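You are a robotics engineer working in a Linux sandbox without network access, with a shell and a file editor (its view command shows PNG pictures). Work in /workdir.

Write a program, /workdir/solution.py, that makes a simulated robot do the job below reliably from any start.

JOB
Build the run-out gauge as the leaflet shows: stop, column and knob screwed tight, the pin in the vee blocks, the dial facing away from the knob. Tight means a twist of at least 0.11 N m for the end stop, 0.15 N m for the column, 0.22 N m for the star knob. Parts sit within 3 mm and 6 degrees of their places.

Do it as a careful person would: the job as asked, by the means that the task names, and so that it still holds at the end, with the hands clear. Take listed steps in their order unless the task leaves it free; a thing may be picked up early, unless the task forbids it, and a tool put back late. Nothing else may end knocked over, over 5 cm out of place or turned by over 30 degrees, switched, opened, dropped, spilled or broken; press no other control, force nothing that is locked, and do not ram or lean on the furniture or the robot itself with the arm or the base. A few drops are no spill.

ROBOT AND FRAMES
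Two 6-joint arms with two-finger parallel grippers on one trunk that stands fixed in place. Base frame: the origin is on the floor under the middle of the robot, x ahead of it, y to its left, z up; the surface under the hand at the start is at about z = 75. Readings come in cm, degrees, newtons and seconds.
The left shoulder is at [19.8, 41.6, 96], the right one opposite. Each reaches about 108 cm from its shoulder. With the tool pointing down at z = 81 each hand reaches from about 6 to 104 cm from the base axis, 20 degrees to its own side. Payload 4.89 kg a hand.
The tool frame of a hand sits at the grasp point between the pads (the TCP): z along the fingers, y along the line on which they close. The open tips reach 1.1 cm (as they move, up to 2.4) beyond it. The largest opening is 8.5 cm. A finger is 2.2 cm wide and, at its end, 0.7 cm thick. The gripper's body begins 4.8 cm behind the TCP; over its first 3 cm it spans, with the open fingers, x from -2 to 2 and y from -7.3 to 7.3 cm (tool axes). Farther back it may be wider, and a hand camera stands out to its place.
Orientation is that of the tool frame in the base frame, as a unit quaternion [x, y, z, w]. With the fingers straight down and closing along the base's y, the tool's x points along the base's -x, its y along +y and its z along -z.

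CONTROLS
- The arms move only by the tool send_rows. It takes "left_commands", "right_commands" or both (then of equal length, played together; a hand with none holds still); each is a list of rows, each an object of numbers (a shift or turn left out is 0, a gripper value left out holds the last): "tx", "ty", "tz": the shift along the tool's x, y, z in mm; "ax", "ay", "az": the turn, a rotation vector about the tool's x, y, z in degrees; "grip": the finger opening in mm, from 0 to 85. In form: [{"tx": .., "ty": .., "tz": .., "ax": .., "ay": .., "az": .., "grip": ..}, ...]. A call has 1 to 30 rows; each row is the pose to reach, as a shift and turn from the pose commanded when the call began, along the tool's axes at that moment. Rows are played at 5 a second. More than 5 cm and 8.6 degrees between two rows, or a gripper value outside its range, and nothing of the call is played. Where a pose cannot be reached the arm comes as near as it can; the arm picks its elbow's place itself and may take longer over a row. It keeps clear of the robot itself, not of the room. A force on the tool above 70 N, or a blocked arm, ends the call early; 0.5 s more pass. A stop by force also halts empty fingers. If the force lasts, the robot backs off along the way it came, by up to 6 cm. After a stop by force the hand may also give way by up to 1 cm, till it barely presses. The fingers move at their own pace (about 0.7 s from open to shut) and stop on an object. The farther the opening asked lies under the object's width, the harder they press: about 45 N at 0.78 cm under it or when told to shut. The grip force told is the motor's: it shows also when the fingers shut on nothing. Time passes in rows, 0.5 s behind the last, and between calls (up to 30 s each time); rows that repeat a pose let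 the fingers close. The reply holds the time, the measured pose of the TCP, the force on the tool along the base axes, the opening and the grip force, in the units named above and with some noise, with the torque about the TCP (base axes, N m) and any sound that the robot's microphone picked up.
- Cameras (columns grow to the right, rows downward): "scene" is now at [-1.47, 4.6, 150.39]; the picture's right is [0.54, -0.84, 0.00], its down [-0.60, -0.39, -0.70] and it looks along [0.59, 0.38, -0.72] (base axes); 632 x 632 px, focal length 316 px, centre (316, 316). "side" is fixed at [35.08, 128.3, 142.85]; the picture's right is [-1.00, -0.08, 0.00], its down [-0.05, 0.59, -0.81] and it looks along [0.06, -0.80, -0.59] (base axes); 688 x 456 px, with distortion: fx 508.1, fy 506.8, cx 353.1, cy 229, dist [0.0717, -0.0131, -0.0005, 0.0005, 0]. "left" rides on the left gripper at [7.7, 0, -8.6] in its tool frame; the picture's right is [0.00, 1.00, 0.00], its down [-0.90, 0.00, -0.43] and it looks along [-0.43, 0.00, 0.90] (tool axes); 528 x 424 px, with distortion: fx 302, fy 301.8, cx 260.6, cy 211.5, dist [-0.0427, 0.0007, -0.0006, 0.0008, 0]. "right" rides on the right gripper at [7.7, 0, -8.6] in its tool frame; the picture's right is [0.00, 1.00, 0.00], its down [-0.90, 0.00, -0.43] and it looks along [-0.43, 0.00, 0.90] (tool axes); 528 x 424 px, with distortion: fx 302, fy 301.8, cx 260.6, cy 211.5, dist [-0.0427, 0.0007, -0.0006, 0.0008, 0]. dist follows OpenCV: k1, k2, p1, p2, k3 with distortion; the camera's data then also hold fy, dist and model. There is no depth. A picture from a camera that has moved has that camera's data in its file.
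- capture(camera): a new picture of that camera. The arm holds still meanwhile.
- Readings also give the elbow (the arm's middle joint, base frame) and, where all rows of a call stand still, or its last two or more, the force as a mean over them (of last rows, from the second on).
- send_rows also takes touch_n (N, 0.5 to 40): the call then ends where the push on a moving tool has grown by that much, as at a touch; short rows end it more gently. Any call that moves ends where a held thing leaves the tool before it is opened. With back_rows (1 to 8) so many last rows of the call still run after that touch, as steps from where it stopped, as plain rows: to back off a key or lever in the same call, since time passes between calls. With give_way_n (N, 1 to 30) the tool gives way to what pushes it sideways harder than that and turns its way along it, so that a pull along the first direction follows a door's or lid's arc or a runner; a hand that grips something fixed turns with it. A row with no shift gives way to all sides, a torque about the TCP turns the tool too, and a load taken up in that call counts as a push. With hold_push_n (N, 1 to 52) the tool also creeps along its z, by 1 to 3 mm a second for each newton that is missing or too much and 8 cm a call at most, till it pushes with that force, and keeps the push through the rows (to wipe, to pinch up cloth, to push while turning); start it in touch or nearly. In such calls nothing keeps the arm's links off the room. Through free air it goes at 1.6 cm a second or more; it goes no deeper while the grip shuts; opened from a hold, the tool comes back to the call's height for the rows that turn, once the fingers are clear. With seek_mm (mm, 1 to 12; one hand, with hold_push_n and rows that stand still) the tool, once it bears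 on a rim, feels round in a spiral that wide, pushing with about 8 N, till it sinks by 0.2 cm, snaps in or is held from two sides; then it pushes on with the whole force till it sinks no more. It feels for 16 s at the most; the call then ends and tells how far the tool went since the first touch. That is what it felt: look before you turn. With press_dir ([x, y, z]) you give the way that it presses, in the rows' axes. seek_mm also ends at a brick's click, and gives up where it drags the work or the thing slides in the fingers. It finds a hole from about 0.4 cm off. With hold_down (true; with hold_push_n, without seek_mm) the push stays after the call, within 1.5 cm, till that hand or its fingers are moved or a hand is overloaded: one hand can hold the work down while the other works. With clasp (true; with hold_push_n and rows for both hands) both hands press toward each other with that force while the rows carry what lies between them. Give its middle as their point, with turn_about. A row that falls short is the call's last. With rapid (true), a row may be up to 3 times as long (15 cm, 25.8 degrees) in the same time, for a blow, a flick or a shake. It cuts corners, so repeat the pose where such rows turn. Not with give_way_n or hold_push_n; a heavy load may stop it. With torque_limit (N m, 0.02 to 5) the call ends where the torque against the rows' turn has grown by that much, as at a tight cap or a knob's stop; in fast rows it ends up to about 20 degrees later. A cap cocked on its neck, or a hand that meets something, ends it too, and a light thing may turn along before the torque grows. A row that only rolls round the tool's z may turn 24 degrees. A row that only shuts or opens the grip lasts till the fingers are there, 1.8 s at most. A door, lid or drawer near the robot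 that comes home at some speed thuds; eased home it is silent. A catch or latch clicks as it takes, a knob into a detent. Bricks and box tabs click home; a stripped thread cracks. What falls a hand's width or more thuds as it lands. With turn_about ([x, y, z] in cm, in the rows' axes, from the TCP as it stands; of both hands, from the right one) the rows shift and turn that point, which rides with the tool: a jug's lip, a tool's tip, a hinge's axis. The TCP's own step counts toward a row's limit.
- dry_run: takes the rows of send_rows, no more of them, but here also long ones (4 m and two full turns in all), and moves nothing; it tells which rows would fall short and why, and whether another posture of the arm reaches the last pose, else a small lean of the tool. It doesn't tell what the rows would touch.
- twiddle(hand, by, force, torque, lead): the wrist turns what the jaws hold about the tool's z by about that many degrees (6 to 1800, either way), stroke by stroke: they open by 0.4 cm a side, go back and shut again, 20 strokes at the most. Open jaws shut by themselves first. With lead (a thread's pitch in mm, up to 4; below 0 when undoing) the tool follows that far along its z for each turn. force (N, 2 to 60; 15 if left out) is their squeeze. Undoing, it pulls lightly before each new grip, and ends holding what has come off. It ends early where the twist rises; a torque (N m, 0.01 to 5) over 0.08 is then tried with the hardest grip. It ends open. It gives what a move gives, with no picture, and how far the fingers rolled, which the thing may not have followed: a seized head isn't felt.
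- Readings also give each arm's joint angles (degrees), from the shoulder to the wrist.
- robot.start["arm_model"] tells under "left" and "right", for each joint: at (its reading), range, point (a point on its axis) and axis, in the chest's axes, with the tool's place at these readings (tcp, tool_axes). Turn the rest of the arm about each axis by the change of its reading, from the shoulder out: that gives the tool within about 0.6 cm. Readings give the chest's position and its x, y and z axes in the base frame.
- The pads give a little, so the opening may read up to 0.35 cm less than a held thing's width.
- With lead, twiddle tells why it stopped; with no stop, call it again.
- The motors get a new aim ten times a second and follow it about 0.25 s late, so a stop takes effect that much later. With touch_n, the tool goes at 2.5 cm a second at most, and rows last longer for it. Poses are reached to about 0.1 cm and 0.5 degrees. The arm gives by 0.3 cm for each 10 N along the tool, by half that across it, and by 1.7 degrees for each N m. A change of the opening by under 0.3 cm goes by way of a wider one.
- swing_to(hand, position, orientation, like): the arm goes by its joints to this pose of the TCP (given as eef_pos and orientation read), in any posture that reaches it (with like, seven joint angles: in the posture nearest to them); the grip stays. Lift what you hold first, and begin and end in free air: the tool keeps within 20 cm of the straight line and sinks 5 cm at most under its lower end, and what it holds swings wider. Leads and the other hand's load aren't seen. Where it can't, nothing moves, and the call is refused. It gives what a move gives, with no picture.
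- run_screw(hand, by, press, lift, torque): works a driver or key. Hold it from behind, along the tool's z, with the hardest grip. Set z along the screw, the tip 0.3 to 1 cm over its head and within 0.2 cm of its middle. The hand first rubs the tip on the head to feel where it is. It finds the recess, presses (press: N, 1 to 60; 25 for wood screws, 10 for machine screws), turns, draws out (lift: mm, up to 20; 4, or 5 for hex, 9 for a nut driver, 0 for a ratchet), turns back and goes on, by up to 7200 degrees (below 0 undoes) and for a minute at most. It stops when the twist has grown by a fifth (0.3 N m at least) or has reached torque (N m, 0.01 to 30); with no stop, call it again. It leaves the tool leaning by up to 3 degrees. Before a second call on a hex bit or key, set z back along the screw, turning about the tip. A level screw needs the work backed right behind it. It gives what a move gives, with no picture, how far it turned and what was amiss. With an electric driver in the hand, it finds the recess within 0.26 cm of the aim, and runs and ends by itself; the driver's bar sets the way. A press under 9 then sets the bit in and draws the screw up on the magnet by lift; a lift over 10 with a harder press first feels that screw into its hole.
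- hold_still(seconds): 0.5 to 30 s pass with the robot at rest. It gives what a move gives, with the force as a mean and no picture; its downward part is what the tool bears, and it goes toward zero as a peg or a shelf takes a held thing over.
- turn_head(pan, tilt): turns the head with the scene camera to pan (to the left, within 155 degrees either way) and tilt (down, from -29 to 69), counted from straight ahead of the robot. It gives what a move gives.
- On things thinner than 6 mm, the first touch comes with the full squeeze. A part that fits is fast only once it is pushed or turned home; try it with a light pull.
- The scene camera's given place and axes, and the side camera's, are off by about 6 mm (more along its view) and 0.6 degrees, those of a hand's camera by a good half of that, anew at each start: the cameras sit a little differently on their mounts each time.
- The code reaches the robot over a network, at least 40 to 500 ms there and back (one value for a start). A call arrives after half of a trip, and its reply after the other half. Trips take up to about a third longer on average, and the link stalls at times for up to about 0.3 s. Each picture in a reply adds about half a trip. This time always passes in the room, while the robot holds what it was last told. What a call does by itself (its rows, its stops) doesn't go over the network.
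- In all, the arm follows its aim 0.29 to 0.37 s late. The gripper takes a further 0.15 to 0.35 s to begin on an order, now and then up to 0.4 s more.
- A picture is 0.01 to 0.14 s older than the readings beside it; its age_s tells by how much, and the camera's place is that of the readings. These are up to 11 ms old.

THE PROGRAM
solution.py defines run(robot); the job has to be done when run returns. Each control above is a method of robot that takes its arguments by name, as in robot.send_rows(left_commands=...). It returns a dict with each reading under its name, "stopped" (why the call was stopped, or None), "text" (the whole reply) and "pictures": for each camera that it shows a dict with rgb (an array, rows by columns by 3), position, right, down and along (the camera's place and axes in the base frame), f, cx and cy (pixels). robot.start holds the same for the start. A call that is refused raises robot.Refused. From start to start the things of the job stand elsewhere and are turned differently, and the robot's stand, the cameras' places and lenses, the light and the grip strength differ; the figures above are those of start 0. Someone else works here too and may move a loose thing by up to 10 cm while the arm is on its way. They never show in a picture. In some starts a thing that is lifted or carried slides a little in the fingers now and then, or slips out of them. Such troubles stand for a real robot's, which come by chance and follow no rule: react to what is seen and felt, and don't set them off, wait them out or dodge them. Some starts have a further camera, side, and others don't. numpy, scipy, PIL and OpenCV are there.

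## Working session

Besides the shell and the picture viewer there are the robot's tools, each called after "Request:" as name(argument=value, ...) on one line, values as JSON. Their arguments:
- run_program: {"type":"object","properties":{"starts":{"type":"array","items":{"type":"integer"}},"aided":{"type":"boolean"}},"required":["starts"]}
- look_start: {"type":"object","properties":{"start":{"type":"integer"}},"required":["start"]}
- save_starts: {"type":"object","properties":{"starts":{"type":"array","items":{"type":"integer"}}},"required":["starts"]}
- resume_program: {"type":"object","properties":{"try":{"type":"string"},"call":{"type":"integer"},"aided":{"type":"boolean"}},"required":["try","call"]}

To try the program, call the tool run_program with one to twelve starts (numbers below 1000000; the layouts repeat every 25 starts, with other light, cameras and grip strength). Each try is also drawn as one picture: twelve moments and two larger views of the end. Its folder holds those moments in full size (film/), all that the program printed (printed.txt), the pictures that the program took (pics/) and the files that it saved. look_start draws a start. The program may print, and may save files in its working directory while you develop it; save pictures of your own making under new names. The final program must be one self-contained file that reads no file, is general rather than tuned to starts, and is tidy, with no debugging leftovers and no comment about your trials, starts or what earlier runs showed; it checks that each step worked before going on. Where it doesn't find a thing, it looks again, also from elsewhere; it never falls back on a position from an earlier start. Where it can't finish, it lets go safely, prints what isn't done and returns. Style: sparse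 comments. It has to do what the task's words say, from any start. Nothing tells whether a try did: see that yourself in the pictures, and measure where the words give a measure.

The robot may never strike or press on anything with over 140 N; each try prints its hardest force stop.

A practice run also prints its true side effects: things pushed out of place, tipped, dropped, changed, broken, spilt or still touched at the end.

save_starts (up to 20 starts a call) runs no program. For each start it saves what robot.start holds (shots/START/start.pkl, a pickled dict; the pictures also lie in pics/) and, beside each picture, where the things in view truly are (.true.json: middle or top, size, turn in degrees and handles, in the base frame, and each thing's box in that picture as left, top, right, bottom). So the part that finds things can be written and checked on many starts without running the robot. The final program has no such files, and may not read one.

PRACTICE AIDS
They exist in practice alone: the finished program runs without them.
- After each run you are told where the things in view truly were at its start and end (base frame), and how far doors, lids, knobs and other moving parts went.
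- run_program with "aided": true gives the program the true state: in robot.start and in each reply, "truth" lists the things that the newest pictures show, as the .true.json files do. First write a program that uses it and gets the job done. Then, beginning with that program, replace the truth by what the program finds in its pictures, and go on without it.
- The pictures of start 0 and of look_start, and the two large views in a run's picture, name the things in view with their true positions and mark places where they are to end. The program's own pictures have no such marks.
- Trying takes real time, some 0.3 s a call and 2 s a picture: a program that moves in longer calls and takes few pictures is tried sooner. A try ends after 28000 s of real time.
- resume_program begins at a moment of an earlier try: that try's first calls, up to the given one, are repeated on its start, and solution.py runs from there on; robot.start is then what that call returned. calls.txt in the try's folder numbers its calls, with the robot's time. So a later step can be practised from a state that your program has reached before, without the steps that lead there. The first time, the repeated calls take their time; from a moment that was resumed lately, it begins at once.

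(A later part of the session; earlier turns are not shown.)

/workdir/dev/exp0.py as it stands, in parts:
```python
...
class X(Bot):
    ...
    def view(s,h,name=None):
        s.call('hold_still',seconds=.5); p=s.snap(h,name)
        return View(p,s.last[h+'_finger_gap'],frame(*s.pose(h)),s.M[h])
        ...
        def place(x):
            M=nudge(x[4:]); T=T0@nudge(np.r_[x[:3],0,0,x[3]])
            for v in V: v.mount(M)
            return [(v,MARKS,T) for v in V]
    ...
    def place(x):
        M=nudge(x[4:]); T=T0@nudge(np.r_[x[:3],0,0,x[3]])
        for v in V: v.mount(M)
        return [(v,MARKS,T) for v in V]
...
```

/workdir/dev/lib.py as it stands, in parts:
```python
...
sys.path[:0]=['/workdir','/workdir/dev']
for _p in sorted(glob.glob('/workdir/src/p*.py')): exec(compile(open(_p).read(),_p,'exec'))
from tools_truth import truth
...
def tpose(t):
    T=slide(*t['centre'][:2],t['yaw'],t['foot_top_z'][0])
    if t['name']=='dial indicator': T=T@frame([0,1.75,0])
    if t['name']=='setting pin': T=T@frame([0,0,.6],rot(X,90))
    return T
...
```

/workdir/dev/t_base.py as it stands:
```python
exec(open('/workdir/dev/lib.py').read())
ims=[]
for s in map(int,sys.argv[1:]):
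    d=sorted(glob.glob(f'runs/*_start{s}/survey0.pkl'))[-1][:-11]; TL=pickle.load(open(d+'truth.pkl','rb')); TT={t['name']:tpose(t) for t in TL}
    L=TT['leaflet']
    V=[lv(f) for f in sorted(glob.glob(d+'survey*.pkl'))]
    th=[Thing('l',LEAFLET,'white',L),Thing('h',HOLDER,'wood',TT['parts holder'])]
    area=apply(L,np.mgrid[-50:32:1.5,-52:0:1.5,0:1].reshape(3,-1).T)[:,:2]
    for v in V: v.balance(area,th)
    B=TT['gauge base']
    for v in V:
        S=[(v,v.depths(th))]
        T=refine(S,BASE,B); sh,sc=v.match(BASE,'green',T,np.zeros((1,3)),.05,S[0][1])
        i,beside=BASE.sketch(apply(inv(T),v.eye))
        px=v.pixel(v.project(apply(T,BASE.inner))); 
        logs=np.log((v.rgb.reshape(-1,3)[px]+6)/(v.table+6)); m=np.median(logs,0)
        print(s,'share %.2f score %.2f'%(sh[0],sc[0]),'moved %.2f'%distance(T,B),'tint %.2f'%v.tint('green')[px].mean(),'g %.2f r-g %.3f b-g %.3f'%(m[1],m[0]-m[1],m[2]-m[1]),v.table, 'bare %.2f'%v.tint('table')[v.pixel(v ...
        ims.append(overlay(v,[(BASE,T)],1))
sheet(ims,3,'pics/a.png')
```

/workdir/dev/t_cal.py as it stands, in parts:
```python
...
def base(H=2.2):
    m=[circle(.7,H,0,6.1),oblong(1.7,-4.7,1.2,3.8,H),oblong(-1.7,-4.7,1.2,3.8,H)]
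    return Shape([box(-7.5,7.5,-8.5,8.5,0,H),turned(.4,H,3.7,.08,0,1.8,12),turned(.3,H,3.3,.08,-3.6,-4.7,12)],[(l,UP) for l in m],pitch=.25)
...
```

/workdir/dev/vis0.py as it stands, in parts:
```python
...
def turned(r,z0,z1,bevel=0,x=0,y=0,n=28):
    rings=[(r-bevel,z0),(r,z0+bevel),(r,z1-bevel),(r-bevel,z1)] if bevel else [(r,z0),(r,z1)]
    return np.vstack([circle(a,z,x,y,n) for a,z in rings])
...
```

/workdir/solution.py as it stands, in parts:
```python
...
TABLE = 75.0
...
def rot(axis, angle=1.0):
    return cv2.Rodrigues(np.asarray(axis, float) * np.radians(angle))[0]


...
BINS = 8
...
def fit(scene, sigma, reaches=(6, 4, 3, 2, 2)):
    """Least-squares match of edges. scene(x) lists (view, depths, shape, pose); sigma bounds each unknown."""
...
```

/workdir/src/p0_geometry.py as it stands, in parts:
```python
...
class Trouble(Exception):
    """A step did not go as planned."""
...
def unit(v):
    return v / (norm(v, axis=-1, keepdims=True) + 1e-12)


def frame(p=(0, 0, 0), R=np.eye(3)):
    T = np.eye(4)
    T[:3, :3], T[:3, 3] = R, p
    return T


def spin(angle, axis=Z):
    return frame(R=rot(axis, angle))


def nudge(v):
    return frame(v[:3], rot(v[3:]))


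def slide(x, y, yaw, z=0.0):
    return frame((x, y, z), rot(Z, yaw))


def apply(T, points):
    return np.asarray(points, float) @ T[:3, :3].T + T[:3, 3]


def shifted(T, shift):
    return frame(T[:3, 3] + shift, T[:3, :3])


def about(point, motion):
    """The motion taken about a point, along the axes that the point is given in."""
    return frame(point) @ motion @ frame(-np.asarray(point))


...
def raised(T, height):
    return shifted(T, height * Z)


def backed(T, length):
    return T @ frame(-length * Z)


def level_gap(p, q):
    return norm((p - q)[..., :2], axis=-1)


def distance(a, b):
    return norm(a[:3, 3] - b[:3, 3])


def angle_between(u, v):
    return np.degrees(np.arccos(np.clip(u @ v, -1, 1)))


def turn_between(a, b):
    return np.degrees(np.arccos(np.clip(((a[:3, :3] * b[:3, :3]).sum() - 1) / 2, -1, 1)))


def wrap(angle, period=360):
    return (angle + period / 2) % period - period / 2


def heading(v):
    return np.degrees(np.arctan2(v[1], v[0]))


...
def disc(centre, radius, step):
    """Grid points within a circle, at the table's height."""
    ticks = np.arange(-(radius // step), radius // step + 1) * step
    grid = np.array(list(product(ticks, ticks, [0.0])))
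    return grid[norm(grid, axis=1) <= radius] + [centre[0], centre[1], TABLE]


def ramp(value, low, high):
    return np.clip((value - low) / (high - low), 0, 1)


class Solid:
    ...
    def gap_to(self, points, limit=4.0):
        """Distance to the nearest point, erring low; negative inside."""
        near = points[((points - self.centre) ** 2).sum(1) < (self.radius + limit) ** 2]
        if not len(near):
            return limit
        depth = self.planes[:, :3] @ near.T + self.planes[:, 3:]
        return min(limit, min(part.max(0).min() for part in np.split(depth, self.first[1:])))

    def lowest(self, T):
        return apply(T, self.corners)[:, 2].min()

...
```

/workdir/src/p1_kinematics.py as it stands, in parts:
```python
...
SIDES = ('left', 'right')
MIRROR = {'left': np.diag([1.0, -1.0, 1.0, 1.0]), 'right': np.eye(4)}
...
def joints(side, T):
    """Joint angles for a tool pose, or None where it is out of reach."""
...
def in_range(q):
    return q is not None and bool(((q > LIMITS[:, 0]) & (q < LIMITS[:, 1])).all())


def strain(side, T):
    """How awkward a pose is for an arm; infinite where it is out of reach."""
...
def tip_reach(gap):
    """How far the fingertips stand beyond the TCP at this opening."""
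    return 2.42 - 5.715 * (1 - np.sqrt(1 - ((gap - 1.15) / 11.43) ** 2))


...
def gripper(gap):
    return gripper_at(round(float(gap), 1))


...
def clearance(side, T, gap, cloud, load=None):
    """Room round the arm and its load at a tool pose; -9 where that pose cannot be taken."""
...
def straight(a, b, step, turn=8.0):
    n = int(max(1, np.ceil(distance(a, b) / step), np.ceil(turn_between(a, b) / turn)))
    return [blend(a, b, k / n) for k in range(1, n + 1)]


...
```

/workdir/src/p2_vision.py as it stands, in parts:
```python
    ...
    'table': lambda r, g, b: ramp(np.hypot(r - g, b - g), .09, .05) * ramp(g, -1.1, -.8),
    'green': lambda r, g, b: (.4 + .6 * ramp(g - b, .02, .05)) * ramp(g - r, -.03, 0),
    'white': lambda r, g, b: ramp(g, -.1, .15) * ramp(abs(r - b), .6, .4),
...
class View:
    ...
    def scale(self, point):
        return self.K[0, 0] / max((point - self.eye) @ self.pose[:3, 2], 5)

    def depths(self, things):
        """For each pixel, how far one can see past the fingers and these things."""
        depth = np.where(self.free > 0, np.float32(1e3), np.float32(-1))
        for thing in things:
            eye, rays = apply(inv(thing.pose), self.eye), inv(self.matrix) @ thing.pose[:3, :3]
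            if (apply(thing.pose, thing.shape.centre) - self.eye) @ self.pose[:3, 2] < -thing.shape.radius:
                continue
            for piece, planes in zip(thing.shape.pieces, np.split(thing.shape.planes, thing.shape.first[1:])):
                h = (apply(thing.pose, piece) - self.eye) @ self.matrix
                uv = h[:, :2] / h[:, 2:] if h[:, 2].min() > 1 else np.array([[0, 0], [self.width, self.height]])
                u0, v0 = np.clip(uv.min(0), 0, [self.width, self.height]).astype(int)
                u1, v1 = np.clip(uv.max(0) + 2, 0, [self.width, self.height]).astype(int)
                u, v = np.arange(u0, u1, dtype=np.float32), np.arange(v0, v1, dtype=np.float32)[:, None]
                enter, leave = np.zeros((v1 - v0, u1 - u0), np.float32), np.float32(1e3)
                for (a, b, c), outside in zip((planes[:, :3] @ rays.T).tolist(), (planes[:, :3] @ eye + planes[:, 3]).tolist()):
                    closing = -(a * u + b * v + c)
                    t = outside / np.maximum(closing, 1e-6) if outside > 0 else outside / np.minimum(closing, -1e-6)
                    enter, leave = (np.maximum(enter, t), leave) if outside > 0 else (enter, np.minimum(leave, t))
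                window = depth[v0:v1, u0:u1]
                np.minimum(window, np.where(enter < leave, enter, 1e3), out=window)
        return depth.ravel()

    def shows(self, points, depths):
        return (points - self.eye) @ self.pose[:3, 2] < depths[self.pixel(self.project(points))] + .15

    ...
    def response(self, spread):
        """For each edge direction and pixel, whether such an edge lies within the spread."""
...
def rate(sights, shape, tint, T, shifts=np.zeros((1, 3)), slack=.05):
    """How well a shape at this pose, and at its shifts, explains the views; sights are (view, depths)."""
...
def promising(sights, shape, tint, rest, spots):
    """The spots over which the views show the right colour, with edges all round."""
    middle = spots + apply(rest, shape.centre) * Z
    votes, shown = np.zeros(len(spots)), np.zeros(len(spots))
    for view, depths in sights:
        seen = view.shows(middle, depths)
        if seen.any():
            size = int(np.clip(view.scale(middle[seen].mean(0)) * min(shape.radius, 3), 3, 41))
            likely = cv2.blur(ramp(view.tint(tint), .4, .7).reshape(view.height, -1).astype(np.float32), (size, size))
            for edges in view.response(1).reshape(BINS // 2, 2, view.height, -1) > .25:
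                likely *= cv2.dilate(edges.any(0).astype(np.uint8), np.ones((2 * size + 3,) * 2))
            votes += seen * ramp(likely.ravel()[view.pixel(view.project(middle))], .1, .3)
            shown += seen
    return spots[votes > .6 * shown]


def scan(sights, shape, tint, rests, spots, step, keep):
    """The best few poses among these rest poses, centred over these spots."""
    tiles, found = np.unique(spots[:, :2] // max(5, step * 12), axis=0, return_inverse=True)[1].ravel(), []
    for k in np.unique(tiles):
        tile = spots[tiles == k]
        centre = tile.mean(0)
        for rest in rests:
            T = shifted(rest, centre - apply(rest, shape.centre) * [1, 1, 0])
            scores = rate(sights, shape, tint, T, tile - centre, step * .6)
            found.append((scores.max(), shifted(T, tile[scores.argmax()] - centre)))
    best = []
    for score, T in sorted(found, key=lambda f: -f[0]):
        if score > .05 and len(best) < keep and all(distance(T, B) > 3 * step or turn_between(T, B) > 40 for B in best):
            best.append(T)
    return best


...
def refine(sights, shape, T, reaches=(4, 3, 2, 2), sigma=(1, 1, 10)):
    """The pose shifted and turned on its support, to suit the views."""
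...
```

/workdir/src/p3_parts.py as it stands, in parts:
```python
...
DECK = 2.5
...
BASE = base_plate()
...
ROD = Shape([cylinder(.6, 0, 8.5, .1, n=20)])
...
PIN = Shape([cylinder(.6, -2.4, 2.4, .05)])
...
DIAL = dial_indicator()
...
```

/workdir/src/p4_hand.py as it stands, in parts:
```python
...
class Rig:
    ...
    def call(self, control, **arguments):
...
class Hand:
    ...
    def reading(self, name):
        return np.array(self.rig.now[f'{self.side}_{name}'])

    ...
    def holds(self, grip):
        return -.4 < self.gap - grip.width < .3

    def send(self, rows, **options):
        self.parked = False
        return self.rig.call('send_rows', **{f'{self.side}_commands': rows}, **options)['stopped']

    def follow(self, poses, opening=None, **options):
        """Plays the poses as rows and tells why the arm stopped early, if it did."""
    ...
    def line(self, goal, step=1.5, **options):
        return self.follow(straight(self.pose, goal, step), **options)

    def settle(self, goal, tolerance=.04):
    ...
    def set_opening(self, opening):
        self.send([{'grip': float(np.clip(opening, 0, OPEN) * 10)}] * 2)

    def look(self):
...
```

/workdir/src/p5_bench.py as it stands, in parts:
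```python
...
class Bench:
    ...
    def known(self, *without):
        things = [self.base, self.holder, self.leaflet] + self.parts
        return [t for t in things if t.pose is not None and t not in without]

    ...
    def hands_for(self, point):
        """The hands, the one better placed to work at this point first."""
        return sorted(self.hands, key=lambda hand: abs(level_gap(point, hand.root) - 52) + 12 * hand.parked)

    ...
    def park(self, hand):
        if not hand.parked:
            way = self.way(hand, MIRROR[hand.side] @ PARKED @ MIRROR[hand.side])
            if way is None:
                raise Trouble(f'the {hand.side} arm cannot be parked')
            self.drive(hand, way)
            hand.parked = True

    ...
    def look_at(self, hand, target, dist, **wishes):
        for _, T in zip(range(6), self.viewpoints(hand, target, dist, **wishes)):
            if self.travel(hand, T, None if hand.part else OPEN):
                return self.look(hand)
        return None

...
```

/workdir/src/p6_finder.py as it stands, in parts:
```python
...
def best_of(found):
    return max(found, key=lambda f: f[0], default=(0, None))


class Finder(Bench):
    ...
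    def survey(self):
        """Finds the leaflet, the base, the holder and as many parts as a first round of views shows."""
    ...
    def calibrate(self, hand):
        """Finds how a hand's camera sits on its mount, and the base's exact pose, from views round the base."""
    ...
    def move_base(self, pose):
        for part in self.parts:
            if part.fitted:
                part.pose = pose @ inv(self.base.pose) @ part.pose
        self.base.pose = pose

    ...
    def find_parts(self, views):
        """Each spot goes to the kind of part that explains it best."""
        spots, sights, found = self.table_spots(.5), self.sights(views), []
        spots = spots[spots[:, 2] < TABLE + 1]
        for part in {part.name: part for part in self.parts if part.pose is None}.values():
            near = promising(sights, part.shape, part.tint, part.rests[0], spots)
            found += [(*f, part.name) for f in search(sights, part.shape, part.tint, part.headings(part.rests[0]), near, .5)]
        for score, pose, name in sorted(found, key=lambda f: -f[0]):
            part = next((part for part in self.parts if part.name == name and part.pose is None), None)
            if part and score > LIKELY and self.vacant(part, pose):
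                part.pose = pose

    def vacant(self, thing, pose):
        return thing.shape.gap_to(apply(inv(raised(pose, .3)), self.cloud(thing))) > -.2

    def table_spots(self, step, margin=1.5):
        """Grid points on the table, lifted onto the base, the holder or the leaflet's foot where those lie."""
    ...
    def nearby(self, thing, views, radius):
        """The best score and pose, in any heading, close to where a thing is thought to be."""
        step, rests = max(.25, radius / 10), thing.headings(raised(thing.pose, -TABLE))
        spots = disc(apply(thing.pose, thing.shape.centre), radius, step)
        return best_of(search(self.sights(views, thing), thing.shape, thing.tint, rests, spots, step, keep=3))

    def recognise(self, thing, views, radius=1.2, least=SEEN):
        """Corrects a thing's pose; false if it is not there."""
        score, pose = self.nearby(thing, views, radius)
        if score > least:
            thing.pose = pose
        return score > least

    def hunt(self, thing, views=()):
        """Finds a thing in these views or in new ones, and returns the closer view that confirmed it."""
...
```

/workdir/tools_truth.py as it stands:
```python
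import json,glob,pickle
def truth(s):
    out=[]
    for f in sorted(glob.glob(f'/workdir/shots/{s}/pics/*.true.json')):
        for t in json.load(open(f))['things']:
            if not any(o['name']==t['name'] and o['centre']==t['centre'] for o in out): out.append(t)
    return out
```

```bash
cd /workdir && cat > dev/ed.py <<'EOF'
def sub(path, old, new):
    s=open(path).read(); assert s.count(old)==1,(path,old,s.count(old)); open(path,'w').write(s.replace(old,new))
def between(path,a,b,new):
    s=open(path).read(); i=s.index(a); j=s.index(b,i) if b else len(s); open(path,'w').write(s[:i]+new+s[j:])
G,K,V,P,H,B,F,T=['/workdir/src/'+n+'.py' for n in 'p0_geometry p1_kinematics p2_vision p3_parts p4_hand p5_bench p6_finder p7_fitter'.split()]
EOF
python3 - <<'EOF'
exec(open('/workdir/dev/ed.py').read())
sub(V,'np.float32(1e3), np.float32(-1))','np.float32(1e3), np.float32(-1e3))')
sub(V,'''            for edges in view.response(1).reshape(BINS // 2, 2, view.height, -1) > .25:
                likely *= cv2.dilate(edges.any(0).astype(np.uint8), np.ones((2 * size + 3,) * 2))
''','''            if shape.radius < 8:
                for edges in view.response(1).reshape(BINS // 2, 2, view.height, -1) > .4:
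                    likely *= cv2.dilate(edges.any(0).astype(np.uint8), np.ones((2 * size + 3,) * 2))
''')
sub(V,'''        centre = tile.mean(0)
        for rest in rests:
            T = shifted(rest, centre - apply(rest, shape.centre) * [1, 1, 0])
            scores = rate(sights, shape''','''        centre = tile.mean(0)
        clearest = sorted(sights, key=lambda s: -s[0].shows(tile + Z, s[1]).mean() * s[0].scale(centre))[:3]
        for rest in rests:
            T = shifted(rest, centre - apply(rest, shape.centre) * [1, 1, 0])
            scores = rate(clearest if shape.radius < 8 else sights, shape''')
sub(F,'''        for score, pose, name in sorted(found, key=lambda f: -f[0]):
            part = next((part for part in self.parts if part.name == name and part.pose is None), None)
            if part and score > LIKELY and self.vacant(part, pose):
                part.pose = pose
''','''        for score, pose, name in sorted(found, key=lambda f: -f[0] * (.55 if f[2] == 'setting pin' else 1)):
            part = next((part for part in self.parts if part.name == name and part.pose is None), None)
            if part and score > LIKELY and self.vacant(part, pose):
                part.pose = pose
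''')
sub(F,'''        spots = disc(apply(thing.pose, thing.shape.centre), radius, step)
''','''        rests = rests[-1:] + rests[:2] if thing is self.leaflet else rests
        spots = disc(apply(thing.pose, thing.shape.centre), radius, step)
''')
EOF
(timeout 550 python3 dev/t_survey.py 0 7 18 > /tmp/a.txt 2>&1 & timeout 550 python3 dev/t_survey.py 3 8 24 > /tmp/b.txt 2>&1; wait); cat /tmp/a.txt /tmp/b.txt | grep -v holder
```

```text
0 leaflet 0.44 0.23/0 14s -> 0.27 0.21/0 18s
  edges [(-88, 47.6), (2, 42.6)] base ['0.27 0.95/0', '0.42 0.79/0', '0.35 1.14/1', '0.19 6.12/67', '0.38 0.37/0', '0.21 3.69/0'] 27s
   stop 0.71 e0.05 | column 0.32 e0.07 | rod 0.17 e0.08 | block 0.41 e0.10 | block 0.33 e0.08 | pin 0.33 e0.17 | spacer 0.73 e0.05 | spacer 0.50 e0.02 | arm 0.54 e0.16 0 | washer 0.26 e0.06 | knob 0.42 e0.04 | bush 0.35 e0.05 | indicator 0.42 e0.08 7 129s
7 leaflet 0.42 3.61/1 15s -> 0.23 0.31/0 19s
  edges [(-94, 55.3), (-4, 51.5)] base ['0.09 10.58/90', '0.39 0.10/1', '0.48 0.48/1', '0.12 4.99/178', '0.54 0.45/0', '0.00 none'] 27s
   stop 0.62 e0.09 | column 0.34 e0.02 | rod 0.19 e0.20 | block 0.41 e0.08 | block 0.38 e0.08 | pin 0.27 e0.37 | spacer 0.49 e0.05 | spacer 0.82 e0.05 | arm 0.53 e0.05 0 | washer 0.19 e0.18 | knob 0.43 e0.05 | bush 0.34 e0.09 | indicator 0.38 e0.11 0 136s
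18 leaflet 0.42 1.67/0 14s -> 0.43 0.40/0 19s
  edges [(-93, 54.1), (-3, 44.1)] base ['0.19 11.17/2', '0.05 5.82/77', '0.06 7.69/79', '0.05 7.61/174', '0.07 6.29/179', '0.08 11.42/117'] 25s
   stop 0.69 e0.02 | column 0.40 e0.03 | rod 0.19 e0.14 | block 0.37 e0.01 | block 0.32 e0.02 | pin 0.27 e0.24 | spacer 0.51 e0.09 | spacer 0.66 e0.04 | arm 0.62 e0.06 1 | washer 0.51 e0.11 | knob 0.35 e0.10 | bush 0.56 e0.04 | indicator 0.35 e0.07 4 142s
3 leaflet 0.31 4.87/0 13s -> 0.09 0.34/1 16s
  edges [(-92, 53.6), (-2, 53.7)] base ['0.09 8.39/91', '0.55 0.24/0', '0.56 0.38/0', '0.44 0.26/0', '0.05 11.55/83'] 24s
   stop 0.72 e0.12 | column 0.38 e0.12 | rod 0.10 e0.48 | block 0.40 e0.06 | block 0.39 e0.05 | pin 0.24 e0.15 | spacer 0.66 e0.03 | spacer 0.49 e0.14 | arm 0.52 e0.12 0 | washer 0.10 e0.42 | knob 0.36 e0.08 | bush 0.59 e0.10 | indicator 0.40 e0.14 1 138s
8 leaflet 0.55 1.04/1 15s -> 0.38 0.42/0 19s
  edges [(-92, 48.5), (-2, 43.5)] base ['0.18 8.16/180', '0.40 0.16/0', '0.43 0.14/0', '0.00 none', '0.43 0.11/0', '0.42 0.16/0'] 27s
   stop 0.77 e0.11 | column 0.38 e0.09 | rod 0.18 e0.05 | block 0.41 e0.11 | block 0.38 e0.12 | pin 0.41 e0.01 | spacer 0.71 e0.03 | spacer 0.73 e0.03 | arm 0.56 e0.08 0 | washer 0.45 e0.11 | knob 0.42 e0.10 | bush 0.66 e0.08 | dial indicator MISSING 131s
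24 leaflet 0.42 4.87/2 12s -> 0.34 0.93/1 17s
  edges [(-94, 55.3), (-4, 47.9)] base ['0.00 none', '0.37 1.02/0', '0.57 0.23/1', '0.10 8.10/88', '0.00 none'] 23s
   stop 0.27 e0.16 | column 0.41 e0.13 | rod 0.13 e0.20 | block 0.35 e0.10 | block 0.30 e0.14 | pin 0.32 e0.37 | spacer 0.59 e0.09 | spacer 0.24 e0.61 | arm 0.38 e0.17 0 | washer 0.26 e0.15 | knob 0.29 e0.14 | bush 0.56 e0.21 | indicator 0.42 e0.26 0 127s
```

```bash
cd /workdir && sed -i 's/area=apply(L,np.mgrid.*/area=apply(L,WORK_AREA)/' dev/t_base.py && python3 dev/t_base.py 18
```

```text
Traceback (most recent call last):
ValueError: not enough values to unpack (expected 2, got 0)

During handling of the above exception, another exception occurred:

Traceback (most recent call last):
  File "/workdir/dev/t_base.py", line 9, in <module>
    for v in V: v.balance(area,th)
                ~~~~~~~~~^^^^^^^^^
  File "/workdir/src/p2_vision.py", line 142, in balance
    points = spots[self.shows(spots, self.depths(things))]
                                     ~~~~~~~~~~~^^^^^^^^
  File "/workdir/src/p2_vision.py", line 119, in depths
    eye, rays = apply(inv(thing.pose), self.eye), inv(self.matrix) @ thing.pose[:3, :3]
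                      ~~~^^^^^^^^^^^^
numpy.linalg.LinAlgError: 0-dimensional array given. Array must be at least two-dimensional
```

View /workdir/pics/a.png

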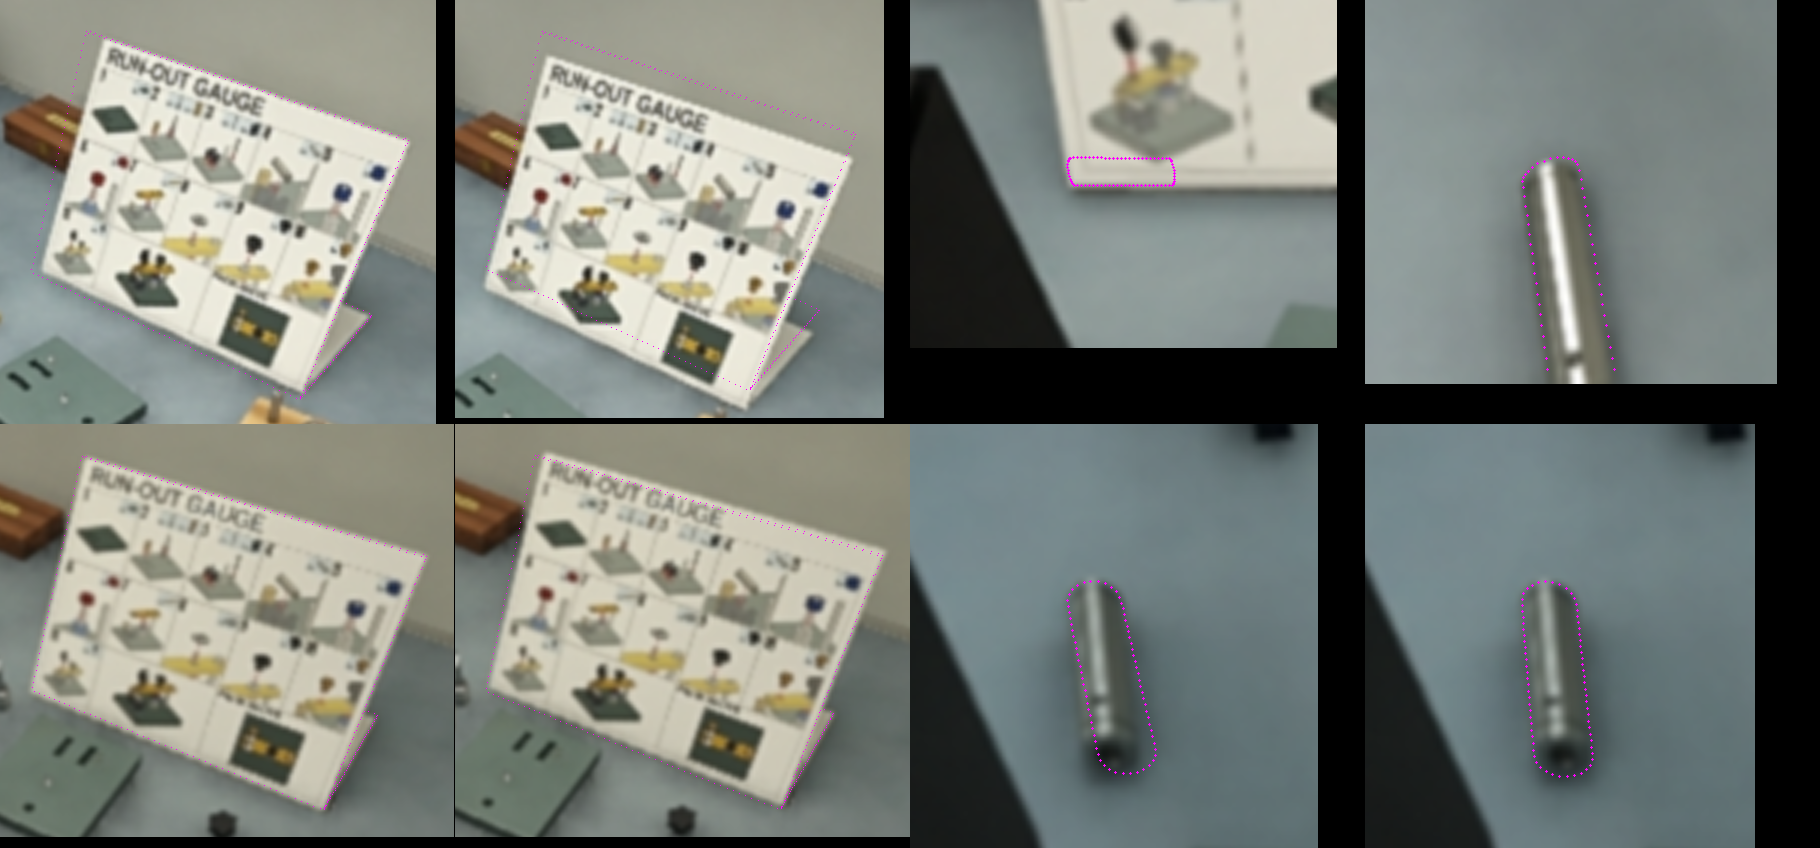

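```bash
cd /workdir && sed -i "s/th=\[Thing.*/th=[Thing('l',LEAFLET,'white')]; th[0].pose=L/" dev/t_base.py && python3 dev/t_base.py 18
```

```text
18 share 0.22 score 0.28 moved 0.32 tint 0.98 g -0.35 r-g -0.077 b-g -0.063 [111.17 126.6  135.76] bare 0.20
18 share 1.00 score 0.45 moved 0.29 tint 0.53 g -0.10 r-g -0.041 b-g -0.025 [123.09 142.41 146.83] bare 0.76
18 share 0.84 score 0.22 moved 0.14 tint 0.41 g -0.01 r-g -0.065 b-g -0.006 [124.02 141.26 142.41] bare 0.37
18 share 0.05 score 0.33 moved 0.13 tint 0.40 g 0.03 r-g -0.046 b-g -0.016 [113.6  129.85 132.75] bare 0.94
18 share 0.69 score 0.32 moved 0.16 tint 0.36 g 0.01 r-g -0.032 b-g -0.016 [108.75 123.38 127.2 ] bare 0.96
18 share 0.02 score 0.05 moved 0.12 tint 0.98 g -1.23 r-g -0.111 b-g -0.050 [113.73 130.63 138.37] bare 0.10
```

```bash
cd /workdir && python3 - <<'EOF'
exec(open('/workdir/dev/ed.py').read())
sub(V,"(.4 + .6 * ramp(g - b, .02, .05)) * ramp(g - r, -.03, 0)","(.6 + .4 * ramp(g - b, .02, .05)) * ramp(g - r, -.05, -.01)")
EOF
cat > src/p7_fitter.py <<'EOF'


# ---------------------------------------------------------------- choosing grasps

Plan = namedtuple('Plan', 'hand grip pick target')
SPARE, SLACKEN, STAND_OFF = 1.4, 1.0, 7.0


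def grasps(part):
    """Each way to take a part where it lies, as (cost, grip, tool pose)."""
    for grip in part.grips:
        point = apply(part.pose, grip.point)
        depth = min(grip.depth, point[2] - min(part.shape.lowest(part.pose), point[2] - .4) - .12)
        for axis, tilt in product(grip.axes @ part.pose[:3, :3].T, (0, -15, 15, -30, 30, -45, 45, -60, 60)):
            if abs(axis[2]) < .2:
                z = rot(axis, tilt) @ unit(axis * axis[2] - Z)
                x = np.cross(axis, z)
                # A leaning finger goes in corner first.
                inset = depth / (abs(x[2]) + abs(z[2]))
                aside = np.sign(x[2]) * (1.1 - inset) * (tilt != 0)
                T = frame(point + aside * x + (inset - tip_reach(grip.width)) * z, np.c_[x, axis, z])
                yield grip.cost + 1.5 * (tilt != 0) + 1.5 * (x[2] < -.1), grip, T


def stand_off(part, tool):
    """Where the hand looks from, with its fingertips over the part's top."""
    top = apply(part.pose, part.shape.corners)[:, 2].max()
    return raised(backed(tool, STAND_OFF), max(0, top + 4.5 - backed(tool, STAND_OFF)[2, 3]))


def crowding(room):
    return np.inf if room < .05 else 3 * max(0, 1 - room) ** 2


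class Planner(Finder):
    def seat_of(self, part):
        """The part's place, following the hole that takes it."""
        seat = self.base.pose @ part.seat
        if part.mate:
            mate, hole = part.mate
            seat = shifted(seat, (apply(mate.pose, hole) - apply(self.base.pose @ mate.seat, hole)) * [1, 1, 0])
        return seat

    def seats(self, part):
        seat = self.seat_of(part)
        return [(turn_between(S, np.eye(4)) / 90 if part.shape is DIAL else 0, seat @ S) for S in part.turns]

    def stopovers(self, part, rests):
        """Free places on the table, within easy reach of the hand that works on the base, as (cost, pose)."""
        spots = self.table_spots(2.5, 8)
        inside = abs(apply(inv(self.leaflet.pose), spots)[:, :2] - [0, -34]) < [34, 20]
        spots = spots[inside.all(1) & (spots[:, 2] == TABLE)]
        builder = min(self.hands, key=lambda hand: abs(level_gap(self.base.pose[:3, 3], hand.root) - 55))
        room = cKDTree(self.cloud(part)[:, :2]).query(spots[:, :2])[0] - part.shape.radius
        costs = (4 * ramp(room, 7, 2) + ramp(abs(level_gap(spots, builder.root) - 58), 12, 42) * 12
                 + level_gap(spots, part.pose[:3, 3]) / 25 + np.where(room < 1.5, np.inf, 0))
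        chosen = []
        for k in costs.argsort():
            if len(chosen) < 6 and np.isfinite(costs[k]) and all(level_gap(spots[k], spots[j]) > 6 for j in chosen):
                chosen.append(k)
        return [(costs[k], shifted(T, spots[k] - apply(T, part.shape.centre) * [1, 1, 0]))
                for k in chosen for rest in rests for T in (spin(a) @ rest for a in range(0, 360, 30))]

    def plan(self, part, targets, entry):
        """The handiest way to take a part to one of the (cost, pose) targets, or None."""
        others, own = self.cloud(part), apply(part.pose, part.shape.cloud)
        everything = np.r_[others, own]
        options = []
        for hand, (cost, grip, pick) in product(self.hands, list(grasps(part))):
            cost += strain(hand.side, pick) + 2 * hand.parked + 2 * (not hand.calibrated)
            if np.isfinite(cost):
                options.append((cost + turn_between(hand.pose, pick) / 100, hand, grip, pick))
        best, plan = np.inf, None
        for cost, hand, grip, pick in sorted(options, key=lambda o: o[0]):
            if cost > best:
                break
            opening, start = grip.width + SPARE, stand_off(part, pick)
            cost += crowding(min(clearance(hand.side, T, opening, others) for T in straight(start, pick, 2.5) + [start]))
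            if cost > best or gripper(opening).gap_to(apply(inv(pick), own)) < .1:
                continue
            grasp = inv(pick) @ part.pose
            extra, target = self.placing(hand, pick, grip, grasp, targets, entry, others, best - cost)
            if cost + extra < best and (distance(hand.pose, start) < 2 or self.way(hand, start, opening)):
                best, plan = cost + extra, Plan(hand, grip, pick, target)
        return plan

    def placing(self, hand, pick, grip, grasp, targets, entry, cloud, budget=np.inf):
        """The cost and pose of the best target for a part held this way."""
        roll, to_tool, options = joints(hand.side, pick)[5], inv(grasp), []
        for cost, target in targets:
            tool = target @ to_tool
            if tool[2, 2] < -.45 and np.isfinite(cost := cost + strain(hand.side, tool)):
                options.append((cost + abs(joints(hand.side, tool)[5] - roll) / 200, target, tool))
        best = np.inf, None
        for cost, target, tool in sorted(options, key=lambda o: o[0]):
            if cost > min(best[0], budget):
                break
            poses = raised(tool, .3), raised(tool, entry + 2.5), backed(tool, STAND_OFF / 2), backed(tool, STAND_OFF)
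            cost += crowding(min(clearance(hand.side, T, grip.width + SLACKEN, cloud) for T in poses))
            if cost < best[0]:
                best = cost, target
        return best

    def choose(self, part):
        """A plan, and whether it ends at the seat; if not, it ends where the part is easier to take."""
        plan = self.plan(part, self.seats(part), part.entry)
        if plan:
            return plan, True
        for rest in part.rests[:2]:
            plan = self.plan(part, self.stopovers(part, [rest]), 0)
            if plan:
                return plan, False
        raise Trouble(f'the {part.name} cannot be reached')


# ---------------------------------------------------------------- building

class Fitter(Planner):
    def build(self):
        self.survey()
        for part in self.parts:
            self.fit_part(part)
        for hand in self.hands:
            self.park(hand)

    def fit_part(self, part):
        for _ in range(10):
            try:
                if part.pose is None:
                    self.recover(part)
                if not self.on_seat(part):
                    self.bring(part)
                if self.on_seat(part):
                    self.finish(part)
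                    part.fitted = True
                    print(f'The {part.name} is in place.')
                    return
            except Trouble as trouble:
                print(f'With the {part.name}: {trouble}.')
                self.let_go()
        raise Trouble(f'the {part.name} could not be fitted')

    def on_seat(self, part):
        """Whether a part is in its place, but for being screwed down or turned."""
        seat, centre = self.seat_of(part), part.shape.centre
        offset = apply(part.pose, centre) - apply(seat, centre)
        tolerance = 16 if part.shape in (PIN, DIAL) else 10 if len(part.turns) > 2 else 4
        return (norm(offset[:2]) < .3 and abs(offset[2]) < .3 + (part.thread.start if part.thread else 0)
                and min(turn_between(part.pose, seat @ S) for S in part.turns) < tolerance)

    def bring(self, part):
        plan, to_seat = self.pick(part)
        hand = plan.hand
        if not to_seat:
            return self.set_down(hand, plan.target)
        self.insert(hand, inv(self.seat_of(part)) @ plan.target)
        if not (part.thread and self.on_axis(hand, part)):
            self.release(hand)

    def approach(self, part, choose):
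        """Brings a hand over a part and looks at it, till the plan holds for what is seen."""
        seen = False
        for _ in range(6):
            plan, *rest = choose(part)
            hand, start = plan.hand, stand_off(part, plan.pick)
            if not hand.calibrated:
                self.calibrate(hand)
            if seen and distance(hand.pose, start) < 1.5 and turn_between(hand.pose, start) < 20:
                hand.follow(straight(hand.pose, start, 1.5), plan.grip.width + SPARE)
                return plan, *rest
            self.go(hand, start, plan.grip.width + SPARE)
            view = self.look(hand)
            seen = self.recognise(part, [view])
            if not seen:
                part.last_seen, part.pose = part.pose[:3, 3], None
                raise Trouble('it is no longer where it was')
        raise Trouble('no grasp could be settled on')

    def take(self, part, plan):
        hand = plan.hand
        if hand.line(backed(plan.pick, .5), .5, touch_n=8):
            hand.line(stand_off(part, plan.pick))
            raise Trouble('the fingers met something')
        hand.settle(plan.pick, .06)
        hand.set_opening(0)
        if not hand.holds(plan.grip):
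            hand.set_opening(plan.grip.width + SPARE + .6)
            hand.line(stand_off(part, plan.pick))
            raise Trouble('the grasp failed')
        grasp = inv(hand.pose) @ part.pose
        hand.part, hand.grip, hand.grasp = part, plan.grip, shifted(grasp, -apply(grasp, plan.grip.point) * Y)

    def pick(self, part):
        plan, to_seat = self.approach(part, self.choose)
        self.take(part, plan)
        cloud, start = self.cloud(part), plan.hand.pose
        lifts = [raised(start, h) for h in np.arange(2, 9, .5) if in_range(joints(plan.hand.side, raised(start, h)))]
        clear = [T for T in lifts if part.shape.gap_to(apply(inv(T @ plan.hand.grasp), cloud)) > 1.5]
        stopped = plan.hand.line(clear[0] if clear else lifts[-1], .6)
        if stopped:
            raise Trouble(stopped)
        return plan, to_seat

    def check_load(self, hand, view):
        """Measures how the part sits in the fingers now."""
        part, tool = hand.part, view.tool
        if not hand.holds(hand.grip):
            raise Trouble('it is no longer held right')
        sights, pivot, down = self.sights([view], part), apply(hand.grasp, hand.grip.point), -tool[2, :3]
        found = []
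        for sag in (0, .3, .6, 1):
            start = shifted(hand.grasp, sag * down * [1, 0, 1])

            def slid(x):
                return about(pivot, nudge([x[0], 0, x[1], 0, x[2], 0])) @ start

            grasp = slid(fit(lambda x: [(*sights[0], part.shape, tool @ slid(x))], [.04, .1, 1], (5, 3, 2, 2)))
            found.append((rate(sights, part.shape, part.tint, tool @ grasp)[0] - .05 * sag, grasp))
        score, grasp = best_of(found)
        if score > rate(sights, part.shape, part.tint, tool @ hand.grasp)[0] + .05:
            hand.grasp = grasp

    def check_base(self, view):
        sights = self.sights([view], self.base)
        pose = refine(sights, BASE, self.base.pose, sigma=(.3, .3, 2))
        if distance(pose, self.base.pose) > .08 or turn_between(pose, self.base.pose) > .6:
            if rate(sights, BASE, 'green', pose)[0] > rate(sights, BASE, 'green', self.base.pose)[0] + .08:
                self.move_base(pose)

    def insert(self, hand, turn):
        """Lowers the held part into its place, feeling for the way in where it catches."""
        part = hand.part
        rest, allowed = (part.thread.start, .3) if part.thread else (0, .45)

        def goal():
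            return raised(self.seat_of(part) @ turn @ inv(hand.grasp), rest)

        for _ in range(3):
            self.go(hand, raised(goal(), part.entry - rest + 2.3))
            view = self.look(hand)
            self.check_load(hand, view)
            self.check_base(view)
            if part.mate:
                mate = part.mate[0]
                mate.pose = refine(self.sights([view], mate), mate.shape, mate.pose, sigma=(.05, .05, 1))
            hand.settle(raised(goal(), part.entry - rest + .4))
            for _ in range(4):
                self.lower(hand, raised(goal(), -.35))
                before = hand.pose[2, 3] - goal()[2, 3]
                if before < .2:
                    return
                hand.send([{}] * 3, hold_push_n=8, seek_mm=4, press_dir=(-hand.pose[2, :3]).tolist())
                short = hand.pose[2, 3] - goal()[2, 3]
                if short < .2 or short > before - .15:
                    break
            if short < allowed:
                return
            stopped = hand.line(raised(hand.pose, part.entry - rest - short + 1), .4)
            if stopped:
                raise Trouble(stopped)
        raise Trouble('it would not go in')

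    def lower(self, hand, goal):
        """Goes straight down to the goal's height, or till something bears."""
        hand.line(raised(hand.pose, min(goal[2, 3] - hand.pose[2, 3], 0)), .13, touch_n=3.5)
        if not hand.holds(hand.grip):
            raise Trouble('it is no longer held right')

    def set_down(self, hand, target):
        self.go(hand, raised(target @ inv(hand.grasp), 2))
        self.check_load(hand, self.look(hand))
        hand.settle(raised(target @ inv(hand.grasp), .6), .1)
        self.lower(hand, raised(target @ inv(hand.grasp), -1))
        self.release(hand, target)

    def release(self, hand, target=None):
        """Opens the fingers, backs off and looks whether the part has stayed."""
        part, pose = hand.part, hand.pose @ hand.grasp
        seat = self.seat_of(part)
        if target is None:
            target = min((seat @ S for S in part.turns), key=lambda T: turn_between(T, pose))
            target = raised(target, part.thread.start if part.thread else 0)
        part.pose = shifted(target, (pose - target)[:3, 3] * [1, 1, 0])
        hand.set_opening(hand.grip.width + SLACKEN)
        hand.part = None
        self.withdraw(hand, part)

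    def withdraw(self, hand, part):
        hand.follow(straight(hand.pose, backed(hand.pose, 2), .5) + straight(backed(hand.pose, 2), stand_off(part, hand.pose), 1.5))
        if not self.recognise(part, [self.look(hand)], .5):
            part.last_seen, part.pose = part.pose[:3, 3], None
            raise Trouble('it did not stay where it was put')

    def finish(self, part):
        if part.thread:
            self.screw(part)
        if part.shape is DIAL:
            self.face_dial(part)

    def on_axis(self, hand, part):
        return (angle_between(hand.pose[:3, 2], -Z) < 1.5
                and level_gap(hand.pose[:3, 3], self.seat_of(part)[:3, 3]) < .15)

    def screw(self, part):
        hand = next((hand for hand in self.hands if hand.part is part), None) or self.grip_from_above(part)
        thread, seat = part.thread, self.seat_of(part)
        hand.part, part.pose = None, raised(seat, thread.start / 2)
        for _ in range(5):
            stopped = self.rig.call('twiddle', hand=hand.side, by=1800, lead=thread.lead, torque=thread.torque)['stopped']
            if stopped:
                break
        twist = self.prove(hand, part)
        part.pose = seat
        hand.set_opening(hand.grip.width + SPARE)
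        self.withdraw(hand, part)
        if twist < thread.needed * 1.15:
            raise Trouble(f'it took a twist of only {twist:.2f} N m')

    def prove(self, hand, part):
        """Turns a screwed part on, slowly, and measures the twist that it stands."""
        def twist():
            self.rig.call('hold_still', seconds=1)
            return hand.reading('moment')[2]

        free = twist()
        hand.set_opening(0)
        measured = 0
        for _ in range(6):
            way = -1 if joints(hand.side, hand.pose)[5] > 400 else 1
            hand.send([{'az': way * .5 * k} for k in range(1, 17)], torque_limit=max(.03, part.thread.torque * .85 - measured))
            measured = twist() - free
            if measured > part.thread.torque * .75:
                break
        return measured

    def grip_from_above(self, part):
        def upright(part):
            seat, options = self.seat_of(part), []
            part.pose = shifted(part.pose, (seat - part.pose)[:3, 3] * [1, 1, 0])
            for hand, (cost, grip, pick) in product(self.hands, list(grasps(part))):
                if grip is part.grips[0] and pick[2, 2] < -.99:
                    cost = strain(hand.side, pick) + 2 * hand.parked + turn_between(hand.pose, pick) / 100
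                    options.append((cost + crowding(clearance(hand.side, pick, grip.width + SPARE, self.cloud(part))),
                                    Plan(hand, grip, pick, None)))
            cost, plan = min(options, key=lambda o: o[0])
            if np.isinf(cost):
                raise Trouble('it cannot be taken from above')
            return plan,

        plan, = self.approach(part, upright)
        self.take(part, plan)
        return plan.hand

    def face_dial(self, dial):
        """Turns the dial in its bush, held by its face and back, till it faces away from the knob."""
        def error():
            return wrap(heading(self.seat_of(dial)[:3, 2]) - heading(dial.pose[:3, 2]))

        def stroke(dial):
            stem, cloud, options = apply(dial.pose, .8 * Z), self.cloud(dial), []
            for hand, (cost, grip, pick), share in product(self.hands, list(grasps(dial)), (1, .5, .25)):
                if grip is dial.grips[2] and np.isfinite(strain(hand.side, pick)):
                    poses = [about(stem, spin(a)) @ pick for a in np.linspace(0, share * error(), 7)]
                    cost += max(strain(hand.side, T) for T in poses) + 2 * hand.parked + 2 / share
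                    if np.isfinite(cost) and abs(np.diff([joints(hand.side, T)[5] for T in poses])).max() < 90:
                        poses += [stand_off(dial, pick), stand_off(dial, poses[-1])]
                        cost += crowding(min(clearance(hand.side, T, grip.width + SPARE, cloud) for T in poses))
                        options.append((cost, Plan(hand, grip, pick, None), share * error()))
            cost, *choice = min(options, key=lambda o: o[0], default=[np.inf])
            if np.isinf(cost):
                raise Trouble('it cannot be turned')
            return choice

        for _ in range(6):
            if abs(error()) < 2.5:
                return
            plan, angle = self.approach(dial, stroke)
            self.take(dial, plan)
            hand, stem = plan.hand, apply(dial.pose, .8 * Z)
            poses = [about(stem, spin(a)) @ plan.pick for a in np.linspace(0, angle, int(abs(angle) / 4) + 2)]
            stopped = hand.follow(poses)
            if stopped:
                raise Trouble(stopped)
            hand.settle(poses[-1], .08)
            self.release(hand, about(stem, spin(angle)) @ dial.pose)
        raise Trouble('it does not face away from the knob')

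    def let_go(self):
        """Leaves both hands empty, setting down what they still hold."""
        for hand in self.hands:
            part = hand.part
            if part and hand.gap > .3:
                try:
                    part.pose = hand.pose @ hand.grasp
                    _, target = self.placing(hand, hand.pose, hand.grip, hand.grasp, self.stopovers(part, part.rests), 0, self.cloud(part))
                    if target is not None:
                        self.set_down(hand, target)
                except Trouble as trouble:
                    print(f'Setting down the {part.name}: {trouble}.')
            if hand.part:
                if hand.gap > .3:
                    hand.line(raised(hand.pose, TABLE - hand.pose[2, 3]), .2, touch_n=4)
                    hand.set_opening(hand.gap + SPARE)
                hand.part, part.pose, part.last_seen = None, None, hand.pose[:3, 3]
                hand.line(backed(hand.pose, STAND_OFF))

    def recover(self, part):
        self.hunt(part)


def run(robot):
    fitter = Fitter(robot)
    try:
        fitter.build()
    except Trouble as trouble:
        print(f'Stopped: {trouble}.')
    left = [part.name for part in fitter.parts if not part.fitted]
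    print('Not done: ' + ', '.join(left) if left else 'The gauge is built.')
EOF
cat > dev/t_plan.py <<'EOF'
exec(open('/workdir/dev/lib.py').read())
class R: start={}
class FH(Hand):
    pose=None; gap=8.5
for s in map(int,sys.argv[1:]):
    TL=truth(s); f=Fitter(R); t0=time.time(); f.hands=[FH(f.rig,h) for h in SIDES]
    for h in f.hands: h.pose=MIRROR[h.side]@PARKED@MIRROR[h.side]; h.parked=True; h.calibrated=True
    for th,n in ((f.base,'gauge base'),(f.holder,'parts holder'),(f.leaflet,'leaflet')): th.pose=[tpose(t) for t in TL if t['name']==n][0]
    L=f.leaflet.pose; f.edges=[(-L[:3,1],-L[:3,1]@L[:3,3]+50),(L[:3,0],L[:3,0]@L[:3,3]+43)]
    for t in TL:
        p=next((p for p in f.parts if p.name==t['name'] and p.pose is None),None)
        if p: p.pose=slide(*t['centre'][:2],t['yaw']+90,75)@p.rests[0]@np.eye(4) if False else tpose(t)
        if p and p.shape is PIN: p.pose=p.pose@spin(90)
    out=[]; h=f.hands_for(apply(L,[0,-30,0]))[0]
    def trav(h,T,op=None):
        w=f.way(h,T,op)
        if w is None: return False
        for o in f.hands:
            if o is not h and not o.parked:
                P=MIRROR[o.side]@PARKED@MIRROR[o.side]
                if f.way(o,P) is None: out.append('NOPARK')
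                o.pose=P; o.parked=True
        h.pose=T; h.parked=False
        if op: h.gap=op
        return True
    f.travel=trav; f.look=lambda h:True
    keep=[(t,t.pose) for t in f.known(f.leaflet)]
    for t,_ in keep: t.pose=None
    for k,(x,y) in enumerate(SURVEY):
        if not f.look_at(h,apply(L,[x,y,0]),38,yaw=heading(L[:3,1])-x/2*(y>-30),lean=8): out.append('NOVIEW%d'%k)
    for t,P in keep: t.pose=P
    for k,(y,turn,el) in enumerate(ROUND_THE_BASE):
        B=f.base.pose
        if not f.look_at(h,apply(B,[0,y,DECK]),20,yaw=heading(B[:3,3]-h.root)+turn,elevation=el,of=f.base): out.append('NOCAL%d'%k)
    tilt=lambda T:round(angle_between(T[:3,2],-Z))
    for p in f.parts:
        n=p.name.split()[0 if p.name[:2] in('th','ve','di') else -1]
        if p.pose is None: p.pose=f.seat_of(p); continue
        for k in range(3):
            try: plan,seat=f.choose(p)
            except Trouble as e: out.append(n+':NOPLAN'); p.pose=f.seat_of(p); break
            h=plan.hand; G=inv(plan.pick)@p.pose; tool=plan.target@inv(G)
            if not trav(h,stand_off(p,plan.pick),plan.grip.width+SPARE): out.append(n+':NOWAY1')
            h.pose=raised(plan.pick,6.5 if p.shape is ROD else 2); h.part,h.grasp,h.gap=p,G,plan.grip.width
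            if not trav(h,raised(tool,(p.entry if seat else 0)+2.3)): out.append(n+':NOWAY2')
            h.part=None; p.pose=plan.target; h.pose=stand_off(p,tool)
            gi=[i for i,g in enumerate(p.grips) if g is plan.grip][0]
            if tilt(plan.pick) or tilt(tool) or not seat or gi: out.append('%s:%s%s g%d %d>%d'%(n,h.side[0],'' if seat else ' RELAY',gi,tilt(plan.pick),tilt(tool))+(' turn%d'%turn_between(plan.target,f.seat_of(p)) if p.shape is DIAL and seat else ''))
            if seat: break
    print(s,' | '.join(out),'%.0fs'%(time.time()-t0),flush=True)
EOF
(timeout 560 python3 dev/t_plan.py 0 3 4 6 7 8 9 > /tmp/a.txt 2>&1 & timeout 560 python3 dev/t_plan.py 24 21 20 18 17 13 11 > /tmp/b.txt 2>&1; wait); cat /tmp/a.txt /tmp/b.txt
```

```text
Traceback (most recent call last):
  File "/workdir/dev/t_plan.py", line 8, in <module>
    for th,n in ((f.base,'gauge base'),(f.holder,'parts holder'),(f.leaflet,'leaflet')): th.pose=[tpose(t) for t in TL if t['name']==n][0]
                                                                                                 ~~~~~~~~~~~~~~~~~~~~~~~~~~~~~~~~~~~~~~^^^
IndexError: list index out of range
Traceback (most recent call last):
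  File "/workdir/dev/t_plan.py", line 8, in <module>
    for th,n in ((f.base,'gauge base'),(f.holder,'parts holder'),(f.leaflet,'leaflet')): th.pose=[tpose(t) for t in TL if t['name']==n][0]
                                                                                                 ~~~~~~~~~~~~~~~~~~~~~~~~~~~~~~~~~~~~~~^^^
IndexError: list index out of range
```

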